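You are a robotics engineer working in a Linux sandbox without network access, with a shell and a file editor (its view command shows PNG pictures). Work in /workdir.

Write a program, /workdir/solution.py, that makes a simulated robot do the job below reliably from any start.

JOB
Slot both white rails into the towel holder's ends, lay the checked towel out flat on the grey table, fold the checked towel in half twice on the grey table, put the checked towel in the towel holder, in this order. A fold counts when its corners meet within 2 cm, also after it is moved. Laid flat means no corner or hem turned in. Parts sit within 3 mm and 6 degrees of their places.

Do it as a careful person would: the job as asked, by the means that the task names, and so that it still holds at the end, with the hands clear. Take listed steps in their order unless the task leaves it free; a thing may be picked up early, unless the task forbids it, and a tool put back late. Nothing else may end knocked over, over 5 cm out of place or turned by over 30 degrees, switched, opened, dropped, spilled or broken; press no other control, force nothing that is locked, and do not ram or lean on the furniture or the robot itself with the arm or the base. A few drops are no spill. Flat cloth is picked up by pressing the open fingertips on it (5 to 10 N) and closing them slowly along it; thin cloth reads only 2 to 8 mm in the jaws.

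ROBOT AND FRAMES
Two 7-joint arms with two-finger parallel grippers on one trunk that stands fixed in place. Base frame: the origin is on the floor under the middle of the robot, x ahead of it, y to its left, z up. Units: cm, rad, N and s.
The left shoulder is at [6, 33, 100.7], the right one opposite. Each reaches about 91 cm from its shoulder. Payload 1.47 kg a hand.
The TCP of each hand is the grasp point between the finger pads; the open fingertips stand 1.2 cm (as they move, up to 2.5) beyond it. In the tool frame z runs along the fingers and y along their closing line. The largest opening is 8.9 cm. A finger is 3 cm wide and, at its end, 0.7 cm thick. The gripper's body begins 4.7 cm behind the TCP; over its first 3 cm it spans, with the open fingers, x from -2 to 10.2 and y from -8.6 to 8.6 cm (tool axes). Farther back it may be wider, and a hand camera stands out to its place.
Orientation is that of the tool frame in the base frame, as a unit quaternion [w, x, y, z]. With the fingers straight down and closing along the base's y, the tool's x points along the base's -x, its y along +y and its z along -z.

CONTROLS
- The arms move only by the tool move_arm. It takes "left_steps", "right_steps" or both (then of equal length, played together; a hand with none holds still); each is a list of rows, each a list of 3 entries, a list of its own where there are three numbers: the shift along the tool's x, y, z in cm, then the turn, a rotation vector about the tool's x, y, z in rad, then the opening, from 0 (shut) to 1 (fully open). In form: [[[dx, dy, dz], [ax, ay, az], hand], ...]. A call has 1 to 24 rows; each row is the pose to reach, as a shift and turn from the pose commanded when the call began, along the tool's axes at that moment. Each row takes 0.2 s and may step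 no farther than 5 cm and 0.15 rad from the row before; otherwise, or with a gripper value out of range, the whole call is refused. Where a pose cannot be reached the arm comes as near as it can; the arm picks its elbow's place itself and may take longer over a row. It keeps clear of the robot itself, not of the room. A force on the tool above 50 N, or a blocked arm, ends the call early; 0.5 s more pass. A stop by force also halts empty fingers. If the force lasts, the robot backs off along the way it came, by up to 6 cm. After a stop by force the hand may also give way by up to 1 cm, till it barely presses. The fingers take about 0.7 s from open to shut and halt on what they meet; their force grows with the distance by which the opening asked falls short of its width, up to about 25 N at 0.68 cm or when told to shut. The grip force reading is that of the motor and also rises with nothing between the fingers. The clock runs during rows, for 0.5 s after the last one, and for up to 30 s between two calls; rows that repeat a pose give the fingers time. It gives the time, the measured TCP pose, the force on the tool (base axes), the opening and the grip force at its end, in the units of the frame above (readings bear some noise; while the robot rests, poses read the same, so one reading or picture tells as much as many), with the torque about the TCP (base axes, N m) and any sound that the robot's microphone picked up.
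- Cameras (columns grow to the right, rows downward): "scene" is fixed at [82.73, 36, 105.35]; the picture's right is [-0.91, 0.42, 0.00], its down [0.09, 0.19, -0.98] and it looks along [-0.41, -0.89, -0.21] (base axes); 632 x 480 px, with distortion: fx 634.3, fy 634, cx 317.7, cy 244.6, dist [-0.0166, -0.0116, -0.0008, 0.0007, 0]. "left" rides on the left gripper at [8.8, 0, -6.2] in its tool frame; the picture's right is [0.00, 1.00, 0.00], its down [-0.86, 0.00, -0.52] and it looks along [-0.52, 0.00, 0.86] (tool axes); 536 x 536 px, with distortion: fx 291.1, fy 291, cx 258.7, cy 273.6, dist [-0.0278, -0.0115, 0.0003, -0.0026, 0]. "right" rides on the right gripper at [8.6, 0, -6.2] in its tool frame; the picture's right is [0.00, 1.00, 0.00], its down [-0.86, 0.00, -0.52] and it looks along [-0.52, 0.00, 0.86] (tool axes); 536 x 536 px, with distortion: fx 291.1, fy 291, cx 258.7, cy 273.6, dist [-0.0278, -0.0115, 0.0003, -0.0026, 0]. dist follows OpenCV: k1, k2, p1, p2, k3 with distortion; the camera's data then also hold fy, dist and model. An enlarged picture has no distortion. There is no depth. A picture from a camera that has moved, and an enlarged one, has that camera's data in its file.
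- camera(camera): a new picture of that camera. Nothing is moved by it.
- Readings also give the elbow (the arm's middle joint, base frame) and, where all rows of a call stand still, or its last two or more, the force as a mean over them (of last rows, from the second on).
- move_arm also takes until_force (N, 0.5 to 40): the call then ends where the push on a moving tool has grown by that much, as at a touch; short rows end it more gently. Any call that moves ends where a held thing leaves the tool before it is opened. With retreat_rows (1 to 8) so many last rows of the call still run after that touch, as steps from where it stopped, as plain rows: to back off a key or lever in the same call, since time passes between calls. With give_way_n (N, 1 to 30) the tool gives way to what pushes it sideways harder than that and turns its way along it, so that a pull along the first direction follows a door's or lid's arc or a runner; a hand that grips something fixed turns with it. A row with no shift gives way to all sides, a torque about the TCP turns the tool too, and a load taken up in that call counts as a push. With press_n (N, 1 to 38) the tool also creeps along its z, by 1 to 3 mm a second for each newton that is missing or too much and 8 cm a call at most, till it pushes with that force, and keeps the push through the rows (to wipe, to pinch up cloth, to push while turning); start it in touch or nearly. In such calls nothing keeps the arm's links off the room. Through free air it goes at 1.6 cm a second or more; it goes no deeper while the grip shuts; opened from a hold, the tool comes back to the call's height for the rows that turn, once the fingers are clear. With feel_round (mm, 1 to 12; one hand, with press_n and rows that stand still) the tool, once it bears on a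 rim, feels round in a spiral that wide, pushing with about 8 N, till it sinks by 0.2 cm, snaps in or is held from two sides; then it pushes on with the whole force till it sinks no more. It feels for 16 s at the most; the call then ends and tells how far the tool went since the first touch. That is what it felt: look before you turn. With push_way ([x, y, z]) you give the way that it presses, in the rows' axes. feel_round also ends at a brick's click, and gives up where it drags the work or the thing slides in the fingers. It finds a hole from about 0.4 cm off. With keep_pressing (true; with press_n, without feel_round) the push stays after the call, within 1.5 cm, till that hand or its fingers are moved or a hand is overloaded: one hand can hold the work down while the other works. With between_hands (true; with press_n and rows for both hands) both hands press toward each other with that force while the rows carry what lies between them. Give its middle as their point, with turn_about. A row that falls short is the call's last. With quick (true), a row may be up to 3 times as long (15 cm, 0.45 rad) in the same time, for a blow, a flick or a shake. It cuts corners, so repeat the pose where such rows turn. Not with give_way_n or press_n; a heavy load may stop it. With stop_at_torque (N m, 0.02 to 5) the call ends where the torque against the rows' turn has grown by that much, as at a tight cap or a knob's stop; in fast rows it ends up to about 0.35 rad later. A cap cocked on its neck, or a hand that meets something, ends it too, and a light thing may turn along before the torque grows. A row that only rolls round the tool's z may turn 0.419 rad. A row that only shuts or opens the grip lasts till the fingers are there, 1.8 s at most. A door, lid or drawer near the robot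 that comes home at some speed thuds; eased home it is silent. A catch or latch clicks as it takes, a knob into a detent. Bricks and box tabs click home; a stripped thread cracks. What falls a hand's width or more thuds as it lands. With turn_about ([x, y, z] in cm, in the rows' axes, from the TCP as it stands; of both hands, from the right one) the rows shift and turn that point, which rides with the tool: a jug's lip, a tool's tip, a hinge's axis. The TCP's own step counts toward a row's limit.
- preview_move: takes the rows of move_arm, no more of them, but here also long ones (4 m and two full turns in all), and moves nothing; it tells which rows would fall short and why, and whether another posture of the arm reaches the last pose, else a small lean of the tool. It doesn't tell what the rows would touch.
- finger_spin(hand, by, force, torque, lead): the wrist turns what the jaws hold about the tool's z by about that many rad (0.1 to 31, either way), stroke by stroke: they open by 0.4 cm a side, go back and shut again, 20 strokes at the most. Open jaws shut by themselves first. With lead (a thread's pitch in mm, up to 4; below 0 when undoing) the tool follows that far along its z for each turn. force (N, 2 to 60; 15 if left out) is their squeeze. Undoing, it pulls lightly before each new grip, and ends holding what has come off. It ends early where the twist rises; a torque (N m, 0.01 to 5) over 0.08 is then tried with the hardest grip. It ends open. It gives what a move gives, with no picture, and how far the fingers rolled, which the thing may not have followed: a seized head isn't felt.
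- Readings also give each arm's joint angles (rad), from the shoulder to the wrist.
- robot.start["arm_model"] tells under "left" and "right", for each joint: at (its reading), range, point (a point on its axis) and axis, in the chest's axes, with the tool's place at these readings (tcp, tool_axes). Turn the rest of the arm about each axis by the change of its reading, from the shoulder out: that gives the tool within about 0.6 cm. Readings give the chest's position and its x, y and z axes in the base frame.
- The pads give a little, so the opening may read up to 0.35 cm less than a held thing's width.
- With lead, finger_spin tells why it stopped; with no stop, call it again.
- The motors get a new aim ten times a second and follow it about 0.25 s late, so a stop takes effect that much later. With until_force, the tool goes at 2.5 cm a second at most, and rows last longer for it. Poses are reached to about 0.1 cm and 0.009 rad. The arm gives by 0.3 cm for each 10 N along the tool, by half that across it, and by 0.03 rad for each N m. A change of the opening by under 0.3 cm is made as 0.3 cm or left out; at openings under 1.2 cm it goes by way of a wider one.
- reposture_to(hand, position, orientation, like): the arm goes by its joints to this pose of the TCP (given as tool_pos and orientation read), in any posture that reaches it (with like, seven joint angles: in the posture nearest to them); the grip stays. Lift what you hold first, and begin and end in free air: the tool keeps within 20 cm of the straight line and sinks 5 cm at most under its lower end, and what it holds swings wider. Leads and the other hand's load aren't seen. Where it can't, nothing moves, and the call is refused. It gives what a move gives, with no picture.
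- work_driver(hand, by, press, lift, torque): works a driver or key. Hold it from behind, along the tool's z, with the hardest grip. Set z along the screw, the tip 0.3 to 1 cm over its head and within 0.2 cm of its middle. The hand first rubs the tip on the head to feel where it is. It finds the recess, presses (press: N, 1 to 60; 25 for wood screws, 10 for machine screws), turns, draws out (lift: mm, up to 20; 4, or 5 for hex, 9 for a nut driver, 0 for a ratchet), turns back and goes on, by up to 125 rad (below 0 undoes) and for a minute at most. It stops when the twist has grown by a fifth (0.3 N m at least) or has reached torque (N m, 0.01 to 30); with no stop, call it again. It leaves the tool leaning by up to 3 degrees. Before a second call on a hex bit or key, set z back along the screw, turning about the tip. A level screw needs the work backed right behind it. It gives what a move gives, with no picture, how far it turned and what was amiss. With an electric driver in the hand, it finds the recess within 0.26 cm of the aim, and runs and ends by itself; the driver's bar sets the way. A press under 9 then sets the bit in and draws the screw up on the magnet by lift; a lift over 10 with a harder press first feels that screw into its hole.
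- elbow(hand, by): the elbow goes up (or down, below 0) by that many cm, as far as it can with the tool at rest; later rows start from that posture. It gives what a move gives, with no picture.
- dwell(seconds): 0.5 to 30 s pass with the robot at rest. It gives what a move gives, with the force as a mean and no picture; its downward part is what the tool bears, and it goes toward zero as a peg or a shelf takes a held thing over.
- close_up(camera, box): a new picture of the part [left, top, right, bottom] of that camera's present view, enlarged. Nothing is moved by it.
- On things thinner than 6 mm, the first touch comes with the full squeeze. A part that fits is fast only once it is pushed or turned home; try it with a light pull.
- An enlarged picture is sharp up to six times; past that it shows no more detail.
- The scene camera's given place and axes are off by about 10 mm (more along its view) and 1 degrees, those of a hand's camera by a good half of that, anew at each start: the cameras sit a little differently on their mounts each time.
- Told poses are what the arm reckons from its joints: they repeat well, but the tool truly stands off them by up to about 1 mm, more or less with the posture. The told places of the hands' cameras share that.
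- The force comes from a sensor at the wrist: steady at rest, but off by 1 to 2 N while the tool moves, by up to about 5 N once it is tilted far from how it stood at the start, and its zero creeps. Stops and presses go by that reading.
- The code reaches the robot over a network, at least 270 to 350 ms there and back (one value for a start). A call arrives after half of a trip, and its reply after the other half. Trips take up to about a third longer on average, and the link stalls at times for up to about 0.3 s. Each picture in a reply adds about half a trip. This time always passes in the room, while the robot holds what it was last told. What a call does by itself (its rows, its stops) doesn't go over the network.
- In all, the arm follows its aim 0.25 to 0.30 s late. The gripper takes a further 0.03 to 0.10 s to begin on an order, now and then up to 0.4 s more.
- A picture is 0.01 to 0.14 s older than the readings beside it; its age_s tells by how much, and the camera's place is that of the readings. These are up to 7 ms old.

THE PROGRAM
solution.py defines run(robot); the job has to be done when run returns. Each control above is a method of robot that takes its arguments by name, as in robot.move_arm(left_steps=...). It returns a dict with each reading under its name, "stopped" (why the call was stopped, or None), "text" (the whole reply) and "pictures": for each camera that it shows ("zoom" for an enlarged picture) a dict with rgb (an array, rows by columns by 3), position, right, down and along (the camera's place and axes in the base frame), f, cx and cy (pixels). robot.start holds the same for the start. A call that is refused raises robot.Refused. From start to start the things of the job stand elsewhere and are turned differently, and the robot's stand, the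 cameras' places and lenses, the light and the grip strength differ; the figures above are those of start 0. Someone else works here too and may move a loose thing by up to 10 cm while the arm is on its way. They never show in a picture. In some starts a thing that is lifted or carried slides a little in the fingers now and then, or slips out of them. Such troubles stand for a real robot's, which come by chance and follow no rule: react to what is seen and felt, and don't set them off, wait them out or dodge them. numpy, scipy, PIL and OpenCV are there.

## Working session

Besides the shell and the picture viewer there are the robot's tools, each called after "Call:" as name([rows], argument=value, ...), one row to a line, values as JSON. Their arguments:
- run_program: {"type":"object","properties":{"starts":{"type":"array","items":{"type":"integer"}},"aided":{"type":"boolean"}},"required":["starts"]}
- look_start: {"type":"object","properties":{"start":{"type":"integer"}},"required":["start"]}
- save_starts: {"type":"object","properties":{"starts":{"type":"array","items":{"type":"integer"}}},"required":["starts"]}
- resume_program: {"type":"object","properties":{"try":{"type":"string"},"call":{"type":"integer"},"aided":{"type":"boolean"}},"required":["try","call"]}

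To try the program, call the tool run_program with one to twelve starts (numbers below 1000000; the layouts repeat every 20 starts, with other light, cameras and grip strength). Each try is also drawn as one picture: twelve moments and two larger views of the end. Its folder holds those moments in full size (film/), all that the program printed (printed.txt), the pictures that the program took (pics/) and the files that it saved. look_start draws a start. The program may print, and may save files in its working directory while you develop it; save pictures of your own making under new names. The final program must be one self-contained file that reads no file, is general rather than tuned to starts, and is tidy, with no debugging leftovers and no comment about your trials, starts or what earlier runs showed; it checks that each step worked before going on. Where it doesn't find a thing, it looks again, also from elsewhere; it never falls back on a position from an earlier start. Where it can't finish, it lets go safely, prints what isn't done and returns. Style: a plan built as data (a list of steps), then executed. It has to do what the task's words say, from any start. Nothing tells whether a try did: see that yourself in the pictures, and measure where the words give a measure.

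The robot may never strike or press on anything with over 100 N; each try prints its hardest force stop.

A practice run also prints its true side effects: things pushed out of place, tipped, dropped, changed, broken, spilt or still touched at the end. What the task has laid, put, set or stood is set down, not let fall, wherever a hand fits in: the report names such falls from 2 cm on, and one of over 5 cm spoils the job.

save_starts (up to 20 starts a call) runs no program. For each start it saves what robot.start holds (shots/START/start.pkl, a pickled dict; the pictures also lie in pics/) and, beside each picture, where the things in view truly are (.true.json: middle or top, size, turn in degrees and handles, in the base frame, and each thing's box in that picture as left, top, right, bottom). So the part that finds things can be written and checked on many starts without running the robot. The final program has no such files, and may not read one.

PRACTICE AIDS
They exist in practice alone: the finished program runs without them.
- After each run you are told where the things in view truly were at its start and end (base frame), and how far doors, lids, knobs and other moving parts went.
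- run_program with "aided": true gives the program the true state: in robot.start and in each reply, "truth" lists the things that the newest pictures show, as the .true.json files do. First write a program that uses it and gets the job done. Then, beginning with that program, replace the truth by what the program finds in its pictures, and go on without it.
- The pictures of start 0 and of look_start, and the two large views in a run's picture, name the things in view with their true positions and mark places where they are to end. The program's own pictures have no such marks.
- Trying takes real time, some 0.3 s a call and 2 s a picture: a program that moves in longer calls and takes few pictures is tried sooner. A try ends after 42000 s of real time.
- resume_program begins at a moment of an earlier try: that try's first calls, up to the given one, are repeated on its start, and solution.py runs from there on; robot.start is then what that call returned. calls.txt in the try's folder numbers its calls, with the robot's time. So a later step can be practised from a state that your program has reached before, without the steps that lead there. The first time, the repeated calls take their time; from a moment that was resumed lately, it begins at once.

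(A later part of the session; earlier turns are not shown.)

```bash
cd /workdir/runs; for s in 366 367 370; do echo "== $s"; grep -E "^STEP|^CHECK|VERDICT|TRUTH|^proud|^spread|patted|stroked|LAB" 111_start$s/log.txt | awk '/STEP see that the second/{p=1} p' | cut -c1-190; done
```

```text
== 366
STEP see that the second fold meets 523.2
proud 0.33 0.99 lag 0
spread 1.3 stray white 0.0 [63.85  3.61]
   TRUTH [[-0.3, 0.1, 1.1], [-0.6, 0.1, 0.1], [0.2, 0.1, 0.2], [0.5, -0.5, 0.3]] [64.55  3.35] 0.26 75.9 pairs [1.3 0.8 1.  0.7 1.  1.3]
STEP slide the folded towel up to the holder 528.3
proud 0.44 1.01 lag 0
spread 1.38 stray white 0.0 [69.13 -5.82]
   TRUTH [[-0.2, 0.2, 1.1], [-0.5, 0.3, 0.1], [0.2, 0.1, 0.2], [0.4, -0.5, 0.3]] [69.77 -6.28] 0.27 75.9 pairs [1.2 0.7 1.  0.6 1.  1.2]
STEP gather its closed edge 545.3
   TRUTH [[-0.2, 0.0, 1.1], [-0.5, 0.4, 0.1], [0.3, 0.1, 0.2], [0.4, -0.5, 0.3]] [69.7 -6.9] 0.27 75.6 pairs [1.1 0.9 1.1 0.6 1.  1.3]
STEP draw it into the holder 587.5
STEP see that it lies folded in the holder 604.2
CHECK plain
proud 0.38 1.18 lag 0
spread 1.46 stray white 0.0 [ 58.71 -37.36]
   TRUTH [[-0.2, 0.2, 1.8], [-0.3, 0.5, 0.9], [0.2, -0.3, 0.9], [0.2, -0.5, 1.1]] [ 59.47 -37.92] 0.26 76.5 pairs [1.1 0.9 1.  0.3 1.1 1.1]
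VERDICT ok
   TRUTH [[-0.2, 0.2, 1.8], [-0.3, 0.5, 0.9], [0.2, -0.3, 0.9], [0.2, -0.5, 1.1]] [ 59.47 -37.92] 0.26 76.5 pairs [1.1 0.9 1.  0.3 1.1 1.1]
   TRUTH [[-0.2, 0.2, 1.8], [-0.3, 0.5, 0.9], [0.2, -0.3, 0.9], [0.2, -0.5, 1.1]] [ 59.47 -37.92] 0.26 76.5 pairs [1.1 0.9 1.  0.3 1.1 1.1]
patted [ 44.36 -53.86  75.18] [-2.   1.4  9.7]
CHECK patted
proud 0.39 1.17 lag 0
spread 1.46 stray white 0.0 [ 58.7  -37.36]
   TRUTH [[-0.2, 0.2, 1.8], [-0.3, 0.5, 0.9], [0.3, -0.3, 0.9], [0.2, -0.5, 1.1]] [ 59.5  -37.92] 0.26 76.5 pairs [1.1 1.  1.  0.3 1.1 1.1]
VERDICT ok
   TRUTH [[-0.2, 0.2, 1.8], [-0.3, 0.5, 0.9], [0.3, -0.3, 0.9], [0.2, -0.5, 1.1]] [ 59.5  -37.92] 0.26 76.5 pairs [1.1 1.  1.  0.3 1.1 1.1]
stroked [ 52.1  -43.17  75.33] [-0.2 -0.3 -0.1]
CHECK stroked
proud 0.41 1.3 lag 0
spread 1.57 stray white 0.0 [ 58.66 -36.98]
   TRUTH [[-0.3, 0.5, 1.8], [-0.3, 0.5, 0.9], [0.3, -0.4, 0.9], [0.3, -0.5, 1.1]] [ 59.5  -37.77] 0.26 76.6 pairs [1.4 1.1 0.9 0.2 1.4 1.2]
VERDICT ok
   TRUTH [[-0.3, 0.5, 1.8], [-0.3, 0.5, 0.9], [0.3, -0.4, 0.9], [0.3, -0.5, 1.1]] [ 59.5  -37.77] 0.26 76.6 pairs [1.4 1.1 0.9 0.2 1.4 1.2]
== 367
STEP see that the second fold meets 571.0
proud 0.05 0.96 lag 0.11
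spread 1.2 stray white 0.0 [64.58  8.55]
   TRUTH [[-0.0, 0.2, 0.7], [-0.6, 0.3, 0.1], [0.2, 0.1, 0.2], [0.6, -0.5, 0.5]] [64.95  8.22] 0.27 76.0 pairs [0.9 0.8 0.9 0.8 0.5 1.5]
STEP slide the folded towel up to the holder 577.8
proud 0.01 1.02 lag 0
spread 1.22 stray white 0.0 [49.79 -0.84]
   TRUTH [[-0.2, 0.1, 0.7], [-0.6, -0.0, 0.1], [0.1, 0.2, 0.1], [0.8, -0.2, 0.5]] [50.35 -0.88] 0.27 76.0 pairs [1.1 0.8 0.7 0.8 0.7 1.5]
STEP gather its closed edge 597.1
STEP draw it into the holder 615.6
STEP see that it lies folded in the holder 633.1
CHECK plain
proud 0.28 1.13 lag 0.18
spread 1.53 stray white 0.45 [ 58.98 -34.03]
   TRUTH [[0.0, -0.2, 1.5], [-0.8, -0.0, 1.0], [0.2, 0.2, 1.0], [0.6, 0.1, 1.3]] [ 59.4  -33.67] 0.27 76.4 pairs [0.7 1.  1.  0.5 0.7 1.4]
VERDICT ok
   TRUTH [[0.0, -0.2, 1.5], [-0.8, -0.0, 1.0], [0.2, 0.2, 1.0], [0.6, 0.1, 1.3]] [ 59.4  -33.67] 0.27 76.4 pairs [0.7 1.  1.  0.5 0.7 1.4]
   TRUTH [[0.0, -0.2, 1.5], [-0.8, -0.0, 1.0], [0.2, 0.2, 1.0], [0.6, 0.1, 1.3]] [ 59.4  -33.67] 0.27 76.4 pairs [0.7 1.  1.  0.5 0.7 1.4]
patted [ 64.85 -55.58  75.18] [-1.6  1.4  9.3]
CHECK patted
proud 0.37 1.13 lag 0.24
spread 1.66 stray white 0.2 [ 59.07 -34.01]
   TRUTH [[0.0, -0.2, 1.5], [-0.8, -0.0, 1.0], [0.2, 0.2, 1.1], [0.6, 0.1, 1.3]] [ 59.4  -33.67] 0.27 76.3 pairs [0.7 1.  1.  0.5 0.6 1.4]
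VERDICT ok
   TRUTH [[0.0, -0.2, 1.5], [-0.8, -0.0, 1.0], [0.2, 0.2, 1.1], [0.6, 0.1, 1.3]] [ 59.4  -33.67] 0.27 76.3 pairs [0.7 1.  1.  0.5 0.6 1.4]
stroked [ 60.22 -42.9   75.41] [ 0.2  0.  -0.2]
CHECK stroked
proud 0.37 1.12 lag 0.29
spread 1.7 stray white 0.16 [ 59.09 -34.05]
   TRUTH [[0.0, -0.2, 1.5], [-0.8, -0.0, 1.0], [0.2, 0.2, 1.1], [0.6, 0.1, 1.3]] [ 59.4  -33.67] 0.27 76.3 pairs [0.7 1.  1.  0.5 0.6 1.4]
VERDICT ok
   TRUTH [[0.0, -0.2, 1.5], [-0.8, -0.0, 1.0], [0.2, 0.2, 1.1], [0.6, 0.1, 1.3]] [ 59.4  -33.67] 0.27 76.3 pairs [0.7 1.  1.  0.5 0.6 1.4]
== 370
STEP see that the second fold meets 643.1
proud 0.03 0.64 lag 0.49
spread 1.35 stray white 0.0 [63.33  2.96]
   TRUTH [[-0.2, 0.0, 0.6], [-0.7, 0.1, 0.1], [0.3, 0.1, 0.2], [0.5, -0.4, 0.5]] [63.38  2.85] 0.27 76.0 pairs [0.8 1.  0.7 0.6 0.6 1.4]
STEP slide the folded towel up to the holder 649.0
proud 0.02 0.58 lag 0.63
spread 1.44 stray white 0.0 [ 40.4  -11.73]
   TRUTH [[-0.2, -0.0, 0.6], [-0.7, -0.0, 0.1], [0.2, 0.3, 0.2], [0.6, -0.2, 0.5]] [ 40.48 -11.88] 0.27 76.0 pairs [0.8 1.  0.7 0.7 0.6 1.4]
STEP gather its closed edge 670.0
STEP draw it into the holder 688.3
STEP see that it lies folded in the holder 707.0
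CHECK plain
proud 1.04 0.76 lag 0.94
spread 2.56 stray white 0.0 [ 49.06 -44.43]
   TRUTH [[0.3, -0.1, 1.5], [-0.9, -0.8, 1.2], [0.3, 0.5, 1.0], [0.5, 0.5, 1.4]] [ 48.85 -44.35] 0.26 76.6 pairs [0.6 1.7 1.4 0.4 0.8 1.9]
VERDICT Trouble("the towel's corners do not meet")
   TRUTH [[0.3, -0.1, 1.5], [-0.9, -0.8, 1.2], [0.3, 0.5, 1.0], [0.5, 0.5, 1.4]] [ 48.85 -44.35] 0.26 76.6 pairs [0.6 1.7 1.4 0.4 0.8 1.9]
   TRUTH [[0.3, -0.1, 1.5], [-0.9, -0.8, 1.2], [0.3, 0.5, 1.0], [0.5, 0.5, 1.4]] [ 48.85 -44.35] 0.26 76.6 pairs [0.6 1.7 1.4 0.4 0.8 1.9]
patted [ 67.09 -57.49  75.22] [-1.6  0.7  9. ]
CHECK patted
proud 2.77 0.83 lag 0.96
spread 3.8 stray white 0.0 [ 49.06 -44.42]
   TRUTH [[0.3, -0.1, 1.5], [-0.9, -0.8, 1.2], [0.3, 0.5, 1.0], [0.5, 0.5, 1.4]] [ 48.85 -44.35] 0.27 76.5 pairs [0.6 1.7 1.4 0.4 0.8 1.9]
VERDICT Trouble("the towel's corners do not meet")
   TRUTH [[0.3, -0.1, 1.5], [-0.9, -0.8, 1.2], [0.3, 0.5, 1.0], [0.5, 0.5, 1.4]] [ 48.85 -44.35] 0.27 76.5 pairs [0.6 1.7 1.4 0.4 0.8 1.9]
stroked [ 55.44 -50.84  75.34] [ 0.3  0.  -0.1]
CHECK stroked
proud 1.59 1.28 lag 0.62
spread 2.97 stray white 0.37 [ 48.76 -44.59]
   TRUTH [[0.2, -0.2, 1.5], [-0.9, -0.7, 1.1], [0.3, 0.5, 0.9], [0.5, 0.5, 1.3]] [ 48.83 -44.38] 0.26 76.5 pairs [0.8 1.7 1.3 0.4 0.9 1.9]
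VERDICT Trouble("the towel's corners do not meet")
   TRUTH [[0.2, -0.2, 1.5], [-0.9, -0.7, 1.1], [0.3, 0.5, 0.9], [0.5, 0.5, 1.3]] [ 48.83 -44.38] 0.26 76.5 pairs [0.8 1.7 1.3 0.4 0.9 1.9]
```

View /workdir/runs/111_start368/film.png

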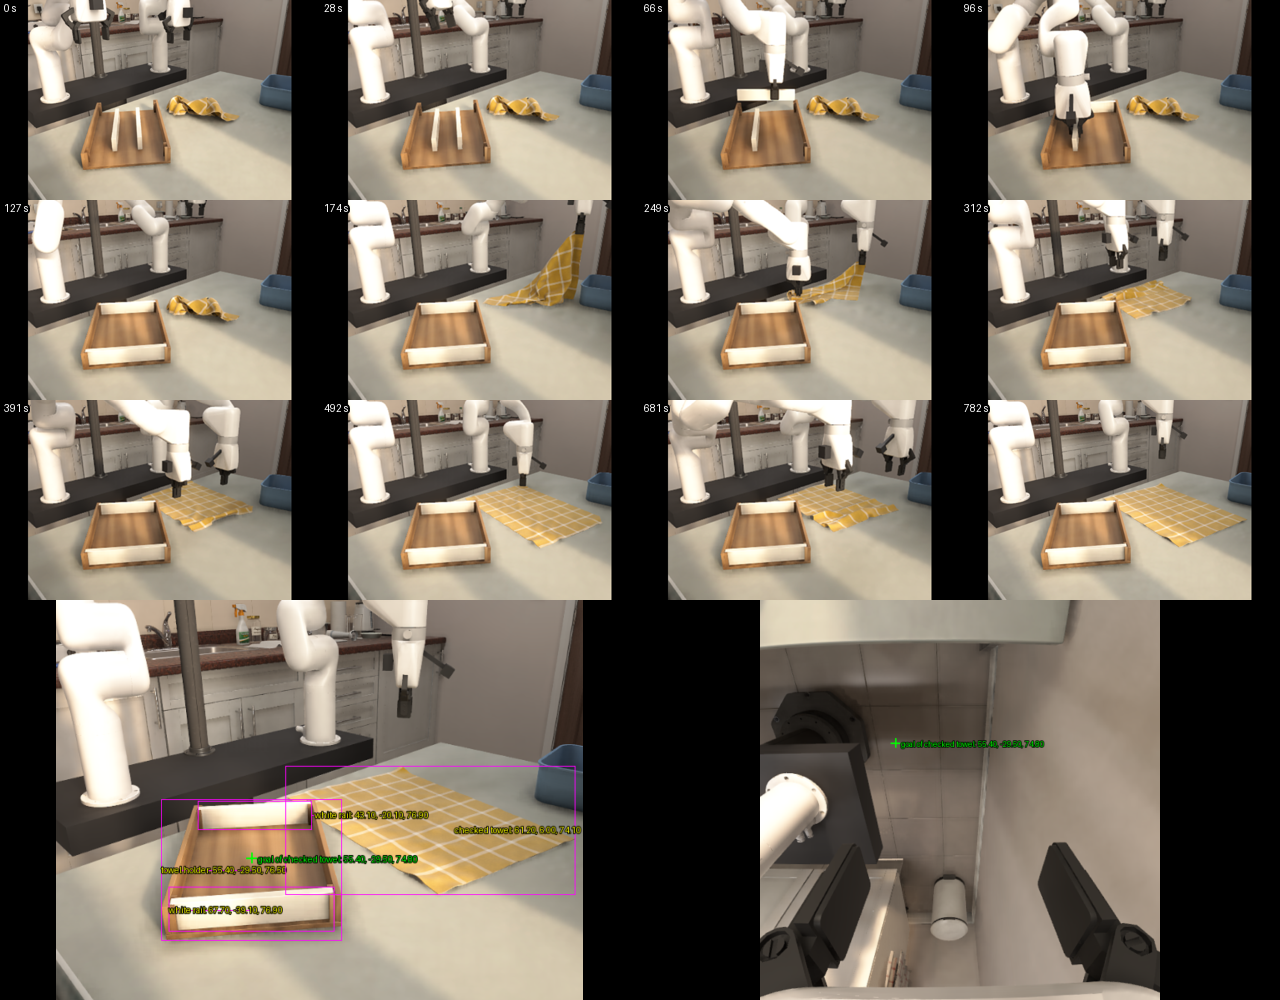

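```bash
cd /workdir/runs; ls 111_start368 | grep -v state | tr '\n' ' '; echo; ls 111_start368/pics | wc -l; cat 111_start368/printed.txt; for s in 361 364; do echo == $s; awk '/STEP pinch its middle/{p=1} p' 111_start$s/log.txt | cut -c1-200; done; sed -n 175,269p ../src/50_cloth.py
```

```text
calls.txt dump_01_examine.pkl dump_02_examine.pkl dump_03_cloth.pkl dump_04_cloth.pkl dump_05_cloth.pkl dump_06_cloth.pkl dump_07_cloth.pkl dump_08_cloth.pkl dump_09_cloth.pkl dump_10_cloth.pkl dump_11_cloth.pkl dump_12_cloth.pkl dump_13_cloth.pkl dump_14_cloth.pkl dump_15_cloth.pkl dump_16_cloth.pkl dump_17_cloth.pkl film film.png log.txt pics printed.txt solution.py 
74
time
== 361
STEP pinch its middle 414.3
crease [ 50.02 -14.35] -0.83 skew -10.4
margins [0.17 5.26]
pinch [['left', array([50.37,  0.29, 74.18]), 0.51, 7.1, array([ 0.01, -0.01])], ['right', array([ 49.99, -29.11,  74.14]), 0.24, 7.3, array([ 0.01, -0.  ])]]
STEP fold it in half 433.2
spot [ 48.   -16.25] 24.0 0.64 [4.0, 2.5, 3.0] [68. 35. 29. 38. 27. 63. 70.]
spot [ 49.   -14.25] 16.0 1.05 [3.64, 5.0, 3.16] [69. 37. 35. 37. 27. 66. 70.]
spot [ 51.   -17.25] 32.0 1.37 [4.0, 2.0, 2.5] [70. 38. 28. 44. 31. 62. 74.]
spot [ 52.   -15.25] 24.0 2.3 [3.81, 4.27, 2.69] [71. 39. 33. 42. 30. 66. 74.]
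spot [ 46.   -17.25] 16.0 2.41 [6.0, 2.0, 5.59] [69. 33. 31. 34. 25. 65. 67.]
spot [ 54.   -18.25] 44.0 2.72 [4.61, 2.0, 2.0] [71. 42. 27. 51. 36. 59. 78.]
spot [ 53.   -13.25] 16.0 3.68 [3.5, 4.74, 3.35] [71. 41. 38. 41. 31. 70. 74.]
spot [ 55.   -19.25] 52.0 4.45 [5.22, 1.8, 2.5] [71. 43. 27. 54. 40. 57. 78.]
spot [ 55.   -17.25] 36.0 4.72 [4.47, 3.0, 2.5] [72. 42. 30. 49. 35. 64. 78.]
spot [ 48.   -15.25] 8.0 4.83 [5.5, 5.5, 5.5] [70. 36. 37. 33. 27. 70. 67.]
spot [ 50.   -18.25] 16.0 5.24 [5.7, 1.8, 7.28] [72. 36. 32. 38. 29. 69. 71.]
spot [ 44.   -16.25] 24.0 5.53 [3.35, 2.0, 2.06] [65. 32. 27. 34. 23. 59. 66.]
landing [ 48.   -16.25] 24.0 0.6
  moved 437.9 [['left', array([ 50.12,   0.42, 100.04]), 0.24], ['right', array([ 49.87, -29.15, 100.14]), 0.24]]
  moved 443.1 [['left', array([ 65.11,   7.46, 100.32]), 0.24], ['right', array([ 77.05, -19.43, 100.33]), 0.24]]
  moved 444.1 [['left', array([ 65.07,   7.6 , 100.32]), 0.24], ['right', array([ 77.06, -19.48, 100.44]), 0.24]]
hover [[0.46, 0.29, 0.12, 1.67, -0.67, 0.94, -0.25], [0.11, 0.41, 0.06, 1.57, 0.22, 0.58, 1.18]]
laid [[0.94, 0.45, 0.33, 2.13, -0.98, 0.94, 0.83], [-0.33, 0.04, 0.28, 2.71, 2.09, 0.29, -0.93]]
left [[0.84, 0.07, 0.37, 2.07, -0.69, 1.15, 0.38], [-0.47, -0.56, 0.39, 2.72, 0.95, 0.59, 0.36]]
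STEP see that the first fold meets 458.8
cloth [ 47.23 -16.66] 790.68 [0.2, 0.3, 0.4, 0.5]
spread 0.25 stray white 0.0 [ 64.61 -27.35]
folded [33.65 23.41 33.14 23.49] 0.38 [33.74, 22.98] [ 64.84 -27.25  51.02   3.43  29.72  -6.28  43.26 -36.53]
   TRUTH [[6.7, -15.5, 1.1], [-6.8, 15.0, 0.5], [-6.8, 15.6, 0.1], [6.8, -15.0, 0.1]] [ 57.77 -11.97] 0.52 75.1 pairs [ 1.1  0.7 33.4 33.5 33.9 32.9]
STEP pinch its new middle 465.4
crease [ 46.84 -16.82] -66.1 skew 4.94
pinch [['right', array([ 37.51, -21.14,  74.72]), 0.35, 0.4]]
  moved 484.5 [['right', array([ 37.8 , -20.82,  78.32]), 0.35]]
pinch [['left', array([ 56.27, -12.41,  74.56]), 1.27, -0.3]]
pinch [['left', array([ 56.3 , -12.82,  74.51]), 1.27, -0.6]]
pinch [['left', array([ 56.13, -12.13,  74.54]), 1.24, 0.0]]
TROUBLE Missed('the jaws do not catch the lower layer')
STEP see that the first fold meets 566.8
cloth [ 46.94 -16.72] 764.11 [0.2, 0.3, 0.4, 0.5]
spread 0.24 stray white 3.72 [ 64.08 -27.38]
folded [32.94 23.16 32.05 23.43] 0.53 [33.02, 23.1] [ 64.14 -27.15  50.99   3.05  29.96  -6.63  42.5  -36.13]
   TRUTH [[6.3, -14.9, 1.1], [-5.9, 14.1, 0.5], [-6.7, 15.6, 0.1], [6.3, -14.7, 0.1]] [ 57.5  -12.47] 0.5 76.0 pairs [ 1.   1.7 31.5 33.  33.2 31.3]
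STEP pinch its new middle 572.9
crease [ 46.53 -16.87] -66.38 skew -5.88
pinch [['right', array([ 37.25, -21.16,  74.72]), 0.41, 0.5]]
  moved 592.1 [['right', array([ 37.6 , -20.79,  78.24]), 0.41]]
pinch [['left', array([ 55.85, -12.6 ,  74.44]), 1.27, -0.2]]
pinch [['left', array([ 56.04, -12.86,  74.54]), 1.27, -0.4]]
pinch [['left', array([ 55.69, -12.17,  74.47]), 0.43, 1.5]]
STEP fold it in half again 659.6
spot [ 56.   -17.25] 0.0 6.87 [12.75, 10.5, 2.5] [81. 70. 58. 42. 51.]
spot [ 59.   -15.25] 4.0 8.04 [11.67, 9.71, 2.0] [81. 74. 59. 46. 53.]
spot [ 52.   -17.25] 0.0 10.99 [12.09, 10.5, 2.5] [77. 66. 55. 38. 47.]
spot [ 55.   -15.25] 8.0 11.08 [11.54, 10.5, 2.5] [76. 71. 56. 43. 50.]
spot [ 54.   -20.25] -4.0 11.59 [9.82, 9.71, 4.0] [82. 67. 59. 39. 50.]
spot [ 60.   -13.25] 12.0 13.6 [10.79, 10.01, 2.0] [78. 77. 58. 49. 54.]
spot [ 58.   -20.25] -4.0 13.93 [10.61, 10.44, 4.0] [85. 71. 62. 43. 54.]
spot [ 54.   -20.25] 4.0 14.52 [9.22, 7.16, 6.5] [79. 69. 59. 41. 51.]
spot [ 59.   -19.25] 4.0 14.73 [11.18, 9.06, 6.0] [83. 74. 62. 46. 55.]
spot [ 63.   -15.25] 4.0 14.93 [12.5, 10.44, 2.24] [85. 78. 62. 50. 57.]
spot [ 51.   -15.25] 8.0 16.88 [10.92, 9.96, 2.0] [73. 67. 53. 39. 46.]
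spot [ 56.   -23.25] 0.0 17.68 [7.02, 6.0, 8.5] [84. 70. 62. 42. 53.]
landing [ 52.   -17.25] 0.0 1.4
  moved 664.5 [['left', array([ 55.9 , -12.77,  93.04]), 0.43], ['right', array([ 37.15, -20.99,  93.11]), 0.41]]
  moved 673.7 [['left', array([73.53, -7.03, 93.71]), 0.43], ['right', array([ 73.55, -27.54,  93.71]), 0.41]]
  moved 675.1 [['left', array([72.55, -7.  , 90.98]), 0.43], ['right', array([ 72.52, -27.52,  90.92]), 0.41]]
hover [[1.57, 1.65, -1.35, 1.58, 1.09, -0.06, 2.13], [0.98, 1.13, -1.07, 2.21, 0.06, -1.09, -0.64]]
SHORT 678.6 4 11 3.09 ["left hand out of reach, approached as far as the arm can: row 3 (row 3: the arm would meet the robot's body; short by 2.4 cm and 0.314 rad)"] [[2.13, 1.66, -1.23, 1.99, 1.47, 0
TROUBLE OutOfReach("left hand out of reach, approached as far as the arm can: row 3 (row 3: the arm would meet the robot's body; short by 2.4 cm and 0.314 rad)")
REPOSTURE right 686.1 [ 20.84 -65.9  107.96] [-0.07, 0.39, -1.46, 1.59, -2.76, -1.51, 1.6]
   -> 690.6 [ 21.02 -66.01 107.98] [-0.25, -0.54, -0.67, 2.09, -0.33, 1.5, -0.82]
SHORT 691.7 0 22 0.89 ["left hand out of reach, approached as far as the arm can: row 1 (row 1: the arm would meet the robot's body; short by 0.9 cm and 0.0 rad)"] [[2.15, 1.66, -1.28, 2.02, 1.47, 0.2
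SHORT 692.9 0 21 3.04 ["left hand out of reach, approached as far as the arm can: row 1 (row 1: the arm would meet the robot's body; short by 3.0 cm and 0.0 rad)"] [[2.15, 1.65, -1.29, 2.03, 1.47, 0.2
== 364
STEP pinch its middle 553.8
crease [50.94 -2.51] 12.11 skew 0.16
margins [5.21 5.31]
pinch [['left', array([47.94, 11.87, 74.13]), 0.25, 7.4, array([0., 0.])], ['right', array([ 54.21, -16.94,  74.15]), 0.25, 6.6, array([0., 0.])]]
STEP fold it in half 572.9
spot [51.   -7.42] 40.0 0.0 [8.73, 3.04, 12.5] [63. 42. 32. 47. 28. 55. 78.]
spot [52.   -8.42] 32.0 0.04 [6.96, 2.0, 13.24] [65. 42. 35. 45. 29. 60. 77.]
spot [50.   -6.42] 48.0 0.06 [10.2, 4.61, 13.89] [60. 42. 30. 49. 28. 50. 78.]
spot [52.   -4.42] 32.0 0.16 [10.77, 5.7, 9.34] [63. 44. 38. 46. 28. 59. 79.]
spot [52.   -8.42] 24.0 0.2 [6.58, 2.0, 13.95] [67. 42. 38. 43. 29. 64. 76.]
spot [48.   -4.42] 56.0 0.21 [8.5, 7.43, 15.26] [56. 42. 28. 50. 28. 44. 78.]
spot [52.   -9.42] 52.0 0.33 [8.73, 2.69, 16.12] [63. 43. 29. 51. 32. 51. 79.]
spot [52.   -4.42] 24.0 0.35 [10.44, 5.7, 10.11] [64. 44. 41. 43. 29. 63. 77.]
spot [51.   -0.42] 28.0 0.36 [9.34, 9.22, 5.85] [61. 46. 43. 45. 27. 59. 78.]
spot [51.   -3.42] 40.0 0.46 [12.5, 6.8, 8.73] [61. 44. 36. 48. 27. 54. 79.]
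spot [50.   -2.42] 48.0 0.84 [11.0, 8.54, 10.55] [58. 44. 33. 49. 27. 49. 80.]
spot [55.   -6.42] 28.0 0.9 [9.71, 4.53, 10.79] [67. 46. 40. 47. 31. 64. 80.]
landing [51.   -7.42] 40.0 0.6
  moved 578.7 [['left', array([ 47.74,  12.09, 100.09]), 0.25], ['right', array([ 54.  , -16.94,  99.95]), 0.25]]
  moved 583.6 [['left', array([ 60.8 ,  20.16, 100.28]), 0.25], ['right', array([ 79.88,  -2.7 , 100.15]), 0.25]]
  moved 584.7 [['left', array([ 60.8 ,  20.17, 100.26]), 0.25], ['right', array([ 79.88,  -2.57, 100.33]), 0.25]]
hover [[0.34, 0.07, 0.1, 1.94, -0.67, 0.98, -0.1], [0.03, 0.82, 0.56, 1.03, -0.26, 0.81, 1.32]]
laid [[0.82, 0.46, 0.4, 2.11, -0.89, 1.05, 0.97], [-1.03, 0.53, 0.93, 2.66, -0.24, -0.24, 0.86]]
left [[0.72, 0.07, 0.45, 2.06, -0.63, 1.29, 0.56], [-1.83, 0.53, 1.92, 2.48, -0.35, 0.37, 1.18]]
REPOSTURE right 602.2 [ 20.94 -65.78 108.1 ] [-2.56, 1.19, 2.29, 2.01, -0.87, 1.97, -0.25]
   -> 606.7 [ 21.01 -65.99 107.98] [-0.27, -0.53, -0.66, 2.09, -0.31, 1.49, -0.83]
STEP see that the first fold meets 606.7
cloth [50.71 -7.74] 779.57 [0.3, 0.3, 0.4, 0.5]
spread 0.3 stray white 0.0 [ 69.97 -13.35]
folded [33.62 23.13 33.33 23.09] 0.44 [33.83, 23.31] [ 70.2  -13.16  48.77  12.75  31.33  -2.45  52.61 -28.11]
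   TRUTH [[10.6, -12.8, 0.3], [-10.6, 12.5, 0.1], [-10.8, 13.1, 0.4], [10.6, -12.8, 0.5]] [59.25 -0.6 ] 0.52 74.8 pairs [ 0.2  0.7 33.  33.6 33.6 33. ]
STEP pinch its new middle 614.9
crease [50.42 -8.  ] -49.28 skew -19.08
pinch [['right', array([ 42.9 , -14.75,  74.63]), 0.43, 0.6]]
  moved 635.2 [['right', array([ 43.05, -14.28,  78.27]), 0.4]]
pinch [['left', array([58.1 , -1.26, 74.84]), 0.29, 4.8]]
pinch [['left', array([57.72, -0.83, 74.62]), 0.29, 0.9]]
pinch [['left', array([58.47, -1.73, 74.96]), 0.32, 6.1]]
TROUBLE Missed('the jaws do not catch the lower layer')
STEP see that the first fold meets 721.1
cloth [50.84 -8.37] 746.76 [0.5, 0.6, 0.8, 0.8]
spread 1.77 stray white 3.12 [ 69.33 -12.29]
folded [32.27 23.21 31.96 22.9 ] 0.81 [32.52, 23.22] [ 70.05 -13.9   49.91  11.32  31.72  -3.09  51.91 -27.88]
   TRUTH [[9.9, -13.2, 0.5], [-10.2, 12.2, 0.1], [-9.2, 12.3, 0.4], [9.4, -11.2, 0.2]] [59.48 -1.18] 0.49 76.0 pairs [ 2.1  1.  32.4 30.  31.9 30.5]
STEP pinch its new middle 729.2
crease [50.58 -8.64] -52.01 skew 15.69
pinch [['right', array([ 42.68, -15.  ,  74.7 ]), 0.43, 0.0]]
  moved 749.1 [['right', array([ 42.98, -14.54,  78.3 ]), 0.43]]
pinch [['left', array([58.46, -2.28, 74.53]), 1.3, 0.1]]
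pinch [['left', array([58.68, -2.55, 74.54]), 1.22, -0.2]]
pinch [['left', array([58.18, -1.85, 74.5 ]), 0.4, 0.3]]
STEP fold it in half again 799.2
spot [56.   -3.42] -8.0 0.0 [18.07, 17.85, 11.88] [77. 70. 50. 46. 48.]
spot [59.    2.58] -4.0 0.0 [12.85, 14.22, 4.74] [77. 76. 50. 51. 51.]
spot [57.    0.58] -12.0 0.06 [16.98, 16.38, 8.25] [77. 71. 50. 48. 49.]
spot [59.   -1.42] 0.0 0.06 [16.01, 18.07, 8.54] [77. 76. 51. 50. 51.]
spot [55.   -2.42] -16.0 0.1 [19.65, 19.78, 11.67] [78. 67. 50. 45. 47.]
spot [56.   -4.42] 0.0 0.1 [16.38, 14.43, 12.17] [75. 72. 50. 46. 48.]
spot [58.    4.58] -12.0 0.15 [12.85, 12.26, 4.12] [77. 73. 49. 51. 51.]
spot [56.   -8.42] 0.0 0.27 [12.5, 10.59, 16.01] [77. 72. 52. 44. 49.]
spot [56.    1.58] -20.0 0.35 [16.14, 15.18, 7.16] [78. 68. 50. 48. 49.]
spot [59.    2.58] 4.0 0.57 [11.18, 14.71, 4.53] [75. 78. 49. 52. 51.]
spot [56.   -7.42] -8.0 0.61 [14.22, 13.95, 15.79] [79. 70. 52. 44. 48.]
spot [60.   -5.42] 4.0 0.69 [16.29, 13.34, 12.02] [78. 77. 54. 50. 52.]
landing [56.   -3.42] -8.0 1.4
  moved 803.5 [['left', array([58.59, -2.29, 92.9 ]), 0.4], ['right', array([ 42.61, -14.84,  92.92]), 0.43]]
  moved 811.5 [['left', array([78.7 ,  3.55, 93.58]), 0.4], ['right', array([ 75.84, -16.23,  93.51]), 0.43]]
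  moved 812.8 [['left', array([77.65,  3.78, 90.8 ]), 0.4], ['right', array([ 74.78, -16.35,  90.79]), 0.43]]
hover [[1.11, 1.16, -0.87, 1.75, 0.38, -0.68, 2.16], [-0.05, 0.55, 0.48, 1.99, -2.48, 0.97, 0.96]]
laid [[1.46, 0.64, -0.71, 2.59, 0.28, -0.53, 2.15], [-0.07, 0.29, 0.68, 2.52, -1.95, 0.67, 0.9]]
left [[2.29, 0.44, -1.68, 2.47, 0.48, 0.07, 1.74], [-0.04, -0.26, 0.54, 2.51, -0.94, 0.39, -0.1]]
REPOSTURE left 827.8 [ 28.15  38.1  108.1 ] [2.38, 0.93, -2.84, 2.39, 0.24, 1.66, -0.56]
   -> 833.4 [ 27.99  37.95 107.98] [-0.24, -0.87, 0.01, 2.4, 0.01, 1.61, -0.24]
            counts = np.array([np.histogram(white @ way % CHECK_SIZE, 120, (0, CHECK_SIZE))[0] for way in trials], float)
            best, place = np.unravel_index(ndimage.gaussian_filter1d(counts, 6, mode="wrap").argmax(), counts.shape)
            ways[k], offsets[k] = trials[best], (place + 0.5) / 120 * CHECK_SIZE
        off_stripe = abs((white @ ways.T - offsets + CHECK_SIZE / 2) % CHECK_SIZE - CHECK_SIZE / 2).min(1) > 0.7
        return Stripes(corner, ways, offsets, off_stripe.sum() * chart.cell**2)


@dataclass
class Spot:
    """A place on the table with a direction that counts as ahead."""
    centre: np.ndarray
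    angle: float

    def at(self, ahead, left=0.0):
        return self.centre + ahead * heading(self.angle) + left * left_of(heading(self.angle))

    def moved(self, ahead, left=0.0):
        return Spot(self.at(ahead, left), self.angle)

    def locate(self, point):
        """How far ahead and to the left a point lies."""
        offset = np.asarray(point)[:2] - self.centre
        return offset @ heading(self.angle), offset @ left_of(heading(self.angle))

    def border(self, behind, ahead, right, left):
        corners = [self.at(-behind, -right), self.at(ahead, -right), self.at(ahead, left), self.at(-behind, left)]
        return np.concatenate([np.linspace(corners[k - 1], corners[k], 24) for k in range(4)])


class Table:
    """Where the table top is free, as far as it has been seen."""

    def __init__(self, views, near, holder):
        self.chart = chart = Chart(near, 52, 0.5)
        seen_at_all, taken = np.zeros((2, chart.size, chart.size), bool)
        edges = []
        for view in views:
            tones, seen = chart.draw(view)
            towel = chart.grown(chart.tidy(is_yellow(tones) & seen, 1.0, 0.5), 2.0)
            taken |= seen & ~towel & (np.linalg.norm(tones[..., :2], axis=-1) > 0.17)
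            seen_at_all |= seen
            edges += self._edges(tones, seen & ~towel, near)
        if not edges:
            raise Trouble("the table's edge is not in sight")
        self.edge = max(edges)
        taken = chart.tidy(taken, 1.0, 1.0) | ~seen_at_all
        box = chart.fill(rectangle(holder.centre, holder.angle, *HOLDER_SIZE[:2]))
        brink = chart.points[..., 0] < self.edge
        tall = taken & seen_at_all & ~chart.grown(box, 6) & ~chart.grown(brink, 2)
        self._to = {"anything": self._distances(taken | box | brink), "low things": self._distances(tall | box),
                    "tall things": self._distances(tall)}

    def _edges(self, tones, seen, near):
        """The x of every long, sharp step between the robot and the given place; the last is the table's edge."""
        steps = np.linalg.norm(tones[3:] - tones[:-3], axis=-1)
        steps = ndimage.maximum_filter1d(steps, 3, axis=0)
        usable = seen[3:] & seen[:-3] & (abs(self.chart.points[3:, :, 1] - near[1]) < 22)
        return [x for x, row, use in zip(self.chart.points[:, 0, 0], steps, usable)
                if x < near[0] - 10 and use.sum() > 50 and np.percentile(row[use], 35) > 0.12]

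    def _distances(self, taken):
        return self.chart.cell * (ndimage.distance_transform_edt(~taken) - ndimage.distance_transform_edt(taken))

    def room(self, points, to="anything"):
        """How far the points are from things on the table; "anything" takes in the table's edge."""
        column, row = np.moveaxis(np.clip(self.chart.pixel(points).round().astype(int), 0, self.chart.size - 1), -1, 0)
        return self._to[to][row, column]

    def spots(self, turns, zones, spans):
        """Places for a piece of work, the best first, each well apart from the ones before.

        turns is the range of their direction, against the mean direction of the two arms. Each zone names what
        to keep clear of, by how much, and how far the work extends behind, ahead, to the right and to the left.
        Each span names a point of the robot, a point ahead and to the left of the spot, and a range of distances.
        """
        centres = self.chart.points[::2, ::2].reshape(-1, 2)
        centres = centres[self.room(centres) > 8]
        natural = np.mean([np.arctan2(*(centres - SHOULDER[hand][:2]).T[::-1]) for hand in HANDS], axis=0)
        angles, costs = np.radians(np.arange(-60, 61, 4)), []
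        for angle in angles:
            spot = Spot(np.zeros(2), angle)
            cost = 150 * excess(angle - natural, *turns)**2 + 3 * (angle - natural - np.mean(turns))**2
            for to, wanted, extent in zones:
                cost += 40 * np.maximum(1 - self.room(centres[:, None] + spot.border(*extent), to).min(1) / wanted, 0)**2
            for anchor, point, least, most in spans:
                cost += excess(np.linalg.norm(centres + spot.at(*point) - anchor[:2], axis=1), least, most)**2 / 6
            costs.append(cost)
        costs = np.array(costs)
        for _ in range(12):
            k, j = np.unravel_index(costs.argmin(), costs.shape)
            log("spot", centres[j], math.degrees(angles[k]), float(costs[k, j]), [float(self.room(Spot(centres[j], angles[k]).border(*extent), to).min()) for to, _, extent in zones], np.array([np.linalg.norm(Spot(centres[j], angles[k]).at(*point) - anchor[:2]) for anchor, point, _, _ in spans]).round())
            yield Spot(centres[j], angles[k])
            costs[np.hypot(30 * (angles[:, None] - angles[k]), np.linalg.norm(centres - centres[j], axis=1)) < 4] = np.inf
```

```bash
cd /workdir/runs; head -3 111_start368/calls.txt | cut -c1-400; awk 'NR>135 && NR<200' 111_start368/calls.txt | cut -c1-170; grep -E "SHORT|REPOST|->|flick|dragged" 111_start368/log.txt 111_start365/log.txt 111_start362/log.txt 111_start363/log.txt| cut -c1-260; ls 111_start368/film
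```

```text
1 5.5 s move_arm
2 6.6 s move_arm
3 10.0 s move_arm
136 382.0 s move_arm
137 382.3 s camera
138 389.0 s move_arm
139 391.2 s move_arm
140 394.7 s move_arm
141 398.4 s move_arm
142 400.0 s move_arm
143 403.9 s move_arm
144 409.3 s move_arm
145 409.6 s camera
146 416.3 s move_arm
147 418.0 s move_arm
148 421.4 s move_arm
149 427.2 s move_arm
150 428.9 s move_arm
151 433.0 s move_arm
152 438.7 s move_arm
153 439.1 s camera
154 444.0 s move_arm
155 445.7 s reposture_to
156 450.8 s move_arm
157 454.2 s move_arm
158 457.1 s move_arm
159 458.8 s move_arm
160 460.8 s move_arm
161 463.1 s move_arm
162 465.3 s move_arm
163 466.8 s move_arm
164 471.0 s move_arm
165 473.6 s move_arm
166 476.7 s move_arm
167 478.4 s move_arm
168 480.1 s move_arm
169 492.2 s move_arm
170 493.6 s move_arm
171 495.3 s move_arm
172 497.6 s move_arm
173 502.3 s move_arm
174 502.6 s camera
175 507.7 s move_arm
176 512.1 s move_arm
177 514.7 s move_arm
178 518.0 s move_arm
179 519.7 s move_arm
180 521.4 s move_arm
181 524.1 s move_arm
182 525.8 s move_arm
183 528.1 s move_arm
184 532.9 s move_arm
185 537.7 s move_arm
186 538.0 s camera
187 544.7 s move_arm
188 546.2 s move_arm
189 549.7 s move_arm
190 555.4 s move_arm
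191 557.8 s move_arm
192 561.8 s move_arm
193 567.3 s move_arm
194 567.6 s camera
195 573.9 s move_arm
196 575.7 s move_arm
197 580.1 s move_arm
198 583.9 s move_arm
199 586.5 s move_arm
111_start368/log.txt:REPOSTURE right 139.2 [ 20.81 -65.77 108.2 ] [-2.16, 1.55, 2.49, 1.95, -1.1, 2.39, 0.01]
111_start368/log.txt:   -> 144.0 [ 21.05 -65.96 108.06] [-0.27, -0.53, -0.66, 2.09, -0.31, 1.49, -0.83]
111_start368/log.txt:dragged [['left', array([56.38, 18.71, 74.07]), array([1.8, 0. , 7.2]), array([0.01, 0.  ])], ['right', array([51.93, -5.78, 74.21]), array([1.4, 0.2, 5.9]), array([0.01, 0.  ])]]
111_start368/log.txt:dragged [['left', array([87.06, 14.51, 74.43]), array([0.1, 0.4, 2.1]), array([ 0.59, -0.1 ])], ['right', array([ 82.16, -13.01,  74.63]), array([-1.5, -0.1,  1.3]), array([ 0.58, -0.1 ])]]
111_start368/log.txt:REPOSTURE right 444.0 [ 20.95 -66.04 108.08] [0.33, -0.93, -0.9, 2.04, -0.69, 1.75, -0.46]
111_start368/log.txt:   -> 445.7 [ 20.97 -65.99 107.99] [-0.27, -0.53, -0.66, 2.09, -0.32, 1.49, -0.83]
111_start368/log.txt:flick left [88.82 17.09] 6.68 [83.21 13.57 75.4 ] [ 0.26 -0.4 ]
111_start368/log.txt:flick left [42.84 27.39] 6.33 [46.24 22.08 74.61] [ 0. -0.]
111_start368/log.txt:flick left [88.58 17.34] 6.52 [83.16 13.85 75.45] [ 0.25 -0.4 ]
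111_start368/log.txt:dragged [['left', array([60.23, 19.22, 74.06]), array([ 1.5, -0.1,  6.4]), array([ 0.01, -0.  ])], ['right', array([54.94, -5.03, 74.23]), array([1.6, 0.3, 6.8]), array([0.01, 0.  ])]]
111_start368/log.txt:REPOSTURE left 618.1 [ 28.08  37.92 108.06] [-1.19, -1.07, 0.48, 2.36, 0.43, 1.78, -0.85]
111_start368/log.txt:   -> 620.2 [ 28.06  37.96 108.04] [-0.2, -0.87, -0.01, 2.4, -0.01, 1.61, -0.21]
111_start368/log.txt:dragged [['left', array([57.59, 19.14, 74.07]), array([1.6, 0.2, 6.9]), array([ 0.01, -0.  ])], ['right', array([52.22, -5.15, 74.23]), array([ 1.4, -0.3,  6.5]), array([0.02, 0.  ])]]
111_start368/log.txt:dragged [['left', array([88.15, 14.34, 74.41]), array([-0.5,  1.3,  2.7]), array([ 0.65, -0.14])], ['right', array([ 82.21, -12.94,  74.67]), array([-1.7,  0. ,  2.3]), array([ 0.65, -0.13])]]
111_start368/log.txt:REPOSTURE right 755.3 [ 20.85 -65.97 108.25] [0.08, -0.72, -0.84, 2.06, -0.51, 1.6, -0.64]
111_start368/log.txt:   -> 756.7 [ 21.01 -65.97 107.93] [-0.27, -0.53, -0.66, 2.09, -0.32, 1.49, -0.83]
111_start368/log.txt:flick left [42.63 26.18] 4.79 [45.21 22.29 74.63] [0. 0.]
111_start365/log.txt:REPOSTURE right 133.0 [ 20.85 -66.   108.08] [0.62, -1.23, -0.85, 2.0, -0.9, 2.01, -0.24]
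111_start365/log.txt:   -> 135.1 [ 21.   -66.02 107.96] [-0.27, -0.53, -0.66, 2.09, -0.32, 1.49, -0.83]
111_start365/log.txt:dragged [['left', array([80.75,  3.27, 74.3 ]), array([ 0. , -0.9,  4. ]), array([ 0.44, -0.03])], ['right', array([ 78.78, -24.51,  74.26]), array([-1.1,  0.3,  4. ]), array([ 0.44, -0.03])]]
111_start365/log.txt:dragged [['left', array([83.89,  2.95, 74.41]), array([-0.3, -0.9,  5.3]), array([ 0.63, -0.05])], ['right', array([ 82.02, -24.83,  74.36]), array([-0.9,  0.6,  4.3]), array([ 0.63, -0.04])]]
111_start365/log.txt:REPOSTURE right 429.4 [ 20.95 -66.08 108.31] [0.13, -0.74, -0.86, 2.05, -0.53, 1.63, -0.61]
111_start365/log.txt:   -> 431.6 [ 20.99 -66.07 108.01] [-0.26, -0.53, -0.66, 2.09, -0.32, 1.5, -0.83]
111_start365/log.txt:flick left [84.34  5.49] 4.58 [80.99  2.53 76.81] [ 0.3  -0.33]
111_start365/log.txt:flick left [84.32  5.45] 4.61 [80.81  2.48 75.18] [ 0.28 -0.33]
111_start365/log.txt:dragged [['left', array([56.36,  2.63, 74.1 ]), array([ 1.9, -1.7,  5.6]), array([ 0.01, -0.  ])], ['right', array([ 55.04, -21.89,  74.04]), array([1.9, 0.2, 7.7]), array([0.01, 0.  ])]]
111_start365/log.txt:REPOSTURE left 571.5 [ 27.85  38.01 107.96] [-2.31, 1.12, 2.63, 2.36, -0.46, 1.82, 0.47]
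111_start365/log.txt:   -> 575.5 [ 27.95  37.95 107.99] [-0.24, -0.87, 0.01, 2.4, 0.01, 1.61, -0.23]
111_start365/log.txt:dragged [['left', array([50.34,  1.3 , 74.1 ]), array([ 1.8, -0.7,  6.3]), array([0.01, 0.  ])], ['right', array([ 52.28, -23.55,  74.12]), array([1.5, 0.1, 6.6]), array([ 0., -0.])]]
111_start365/log.txt:dragged [['left', array([78.46,  5.1 , 74.34]), array([ 0. , -0.8,  4.6]), array([0.3 , 0.03])], ['right', array([ 81.1 , -22.63,  74.29]), array([-1.2,  0.3,  5. ]), array([0.3 , 0.03])]]
111_start365/log.txt:flick right [32.94  5.32] 4.37 [36.11  2.44 74.63] [-0.  0.]
111_start365/log.txt:dragged [['left', array([59.98,  2.76, 74.1 ]), array([2.5, 0.2, 7.8]), array([ 0.02, -0.  ])], ['right', array([ 62.07, -22.09,  74.12]), array([1.8, 0.9, 6.6]), array([0., 0.])]]
111_start362/log.txt:REPOSTURE right 140.4 [ 21.1  -66.01 108.27] [-2.31, 1.42, 2.39, 1.96, -1.02, 2.22, -0.1]
111_start362/log.txt:   -> 146.2 [ 21.   -65.98 108.06] [-0.27, -0.53, -0.66, 2.09, -0.32, 1.49, -0.83]
111_start362/log.txt:dragged [['left', array([78.65, -0.39, 74.29]), array([-1. ,  0.6,  3.5]), array([ 0.4 , -0.06])], ['right', array([ 74.45, -27.99,  74.3 ]), array([-0.8,  0. ,  2.8]), array([ 0.4 , -0.05])]]
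111_start362/log.txt:dragged [['left', array([81.83, -0.8 , 74.38]), array([-1.4,  0.3,  4.4]), array([ 0.58, -0.09])], ['right', array([ 77.52, -28.24,  74.4 ]), array([-1.1,  0.1,  3.6]), array([ 0.57, -0.09])]]
111_start362/log.txt:REPOSTURE right 449.0 [ 21.21 -66.02 108.25] [0.11, -0.73, -0.85, 2.06, -0.53, 1.61, -0.61]
111_start362/log.txt:   -> 451.3 [ 20.99 -66.01 108.02] [-0.26, -0.53, -0.66, 2.09, -0.32, 1.49, -0.83]
111_start362/log.txt:flick left [82.74  1.68] 5.33 [78.38 -1.49 75.24] [ 0.24 -0.33]
111_start362/log.txt:flick left [82.76  1.68] 5.27 [78.48 -1.19 75.04] [ 0.24 -0.34]
111_start362/log.txt:dragged [['left', array([54.3 ,  2.32, 74.06]), array([ 1.8, -0.3,  7. ]), array([ 0.01, -0.  ])], ['right', array([ 50.02, -22.22,  74.07]), array([ 1.6, -1.2,  6.6]), array([0.01, 0.01])]]
111_start362/log.txt:REPOSTURE left 668.3 [ 28.09  38.04 108.13] [-2.49, 1.02, 2.69, 2.37, -0.38, 1.75, 0.33]
111_start362/log.txt:   -> 672.5 [ 27.96  37.99 107.98] [-0.2, -0.87, -0.01, 2.4, -0.01, 1.61, -0.21]
111_start362/log.txt:dragged [['left', array([77.88,  0.95, 74.24]), array([-1.3,  0.2,  5.2]), array([ 0.34, -0.03])], ['right', array([ 75.71, -26.78,  74.28]), array([-1.3, -0.4,  4.5]), array([ 0.34, -0.02])]]
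111_start362/log.txt:dragged [['left', array([80.97,  1.11, 74.31]), array([-1.5,  0.5,  5.1]), array([ 0.49, -0.04])], ['right', array([ 78.66, -26.67,  74.34]), array([-1.4,  0. ,  5. ]), array([ 0.49, -0.03])]]
111_start362/log.txt:flick right [34.58  7.1 ] 4.31 [37.48  3.93 74.73] [0.   0.01]
111_start362/log.txt:REPOSTURE right 823.1 [ 21.34 -66.12 107.81] [-2.63, 1.11, 2.25, 2.02, -0.82, 1.89, -0.32]
111_start362/log.txt:   -> 827.8 [ 21.07 -65.97 108.01] [-0.27, -0.54, -0.66, 2.09, -0.32, 1.49, -0.83]
111_start363/log.txt:REPOSTURE right 141.5 [ 21.26 -65.99 108.01] [-2.27, 1.45, 2.4, 1.96, -1.04, 2.26, -0.06]
111_start363/log.txt:   -> 147.3 [ 21.02 -65.92 107.96] [-0.27, -0.53, -0.66, 2.09, -0.32, 1.49, -0.83]
111_start363/log.txt:REPOSTURE right 258.4 [ 21.   -65.93 108.15] [-2.22, 1.5, 2.44, 1.95, -1.07, 2.32, -0.04]
111_start363/log.txt:   -> 263.1 [ 21.   -65.99 108.03] [-0.26, -0.54, -0.66, 2.09, -0.32, 1.49, -0.83]
111_start363/log.txt:dragged [['left', array([78.84,  4.46, 74.23]), array([-1.2,  0.6,  5. ]), array([ 0.31, -0.03])], ['right', array([ 76.78, -23.47,  74.24]), array([-2. ,  0.2,  6. ]), array([ 0.31, -0.02])]]
111_start363/log.txt:dragged [['left', array([81.89,  4.26, 74.3 ]), array([-1.4,  0.4,  4.6]), array([ 0.46, -0.04])], ['right', array([ 79.73, -23.51,  74.31]), array([-2. ,  0.1,  4.6]), array([ 0.46, -0.04])]]
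111_start363/log.txt:flick left [82.79  6.98] 5.36 [78.7   3.55 75.2 ] [ 0.21 -0.24]
111_start363/log.txt:flick left [ 32.72 -22.18] 4.43 [ 36.12 -19.26  74.74] [-0. -0.]
111_start363/log.txt:flick left [82.73  7.72] 5.61 [78.52  4.01 75.19] [ 0.2  -0.22]
111_start363/log.txt:dragged [['left', array([56.97,  6.6 , 74.08]), array([2. , 0.1, 7.2]), array([ 0.01, -0.  ])], ['right', array([ 54.82, -18.16,  74.08]), array([ 1.1, -0.3,  6.4]), array([ 0.01, -0.  ])]]
111_start363/log.txt:REPOSTURE left 783.6 [ 28.19  38.07 108.01] [-2.53, 1.02, 2.71, 2.38, -0.37, 1.72, 0.3]
111_start363/log.txt:   -> 788.0 [ 28.    37.97 108.04] [-0.2, -0.87, -0.01, 2.4, -0.01, 1.61, -0.21]
111_start363/log.txt:dragged [['left', array([79.91,  3.86, 74.26]), array([-1.4,  0.4,  4.5]), array([ 0.37, -0.06])], ['right', array([ 75.54, -23.75,  74.44]), array([-1.9, -0.1,  4.1]), array([ 0.37, -0.05])]]
00_0s.png
01_28s.png
02_66s.png
03_96s.png
04_127s.png
05_174s.png
06_249s.png
07_312s.png
08_391s.png
09_492s.png
10_681s.png
11_782s.png
```

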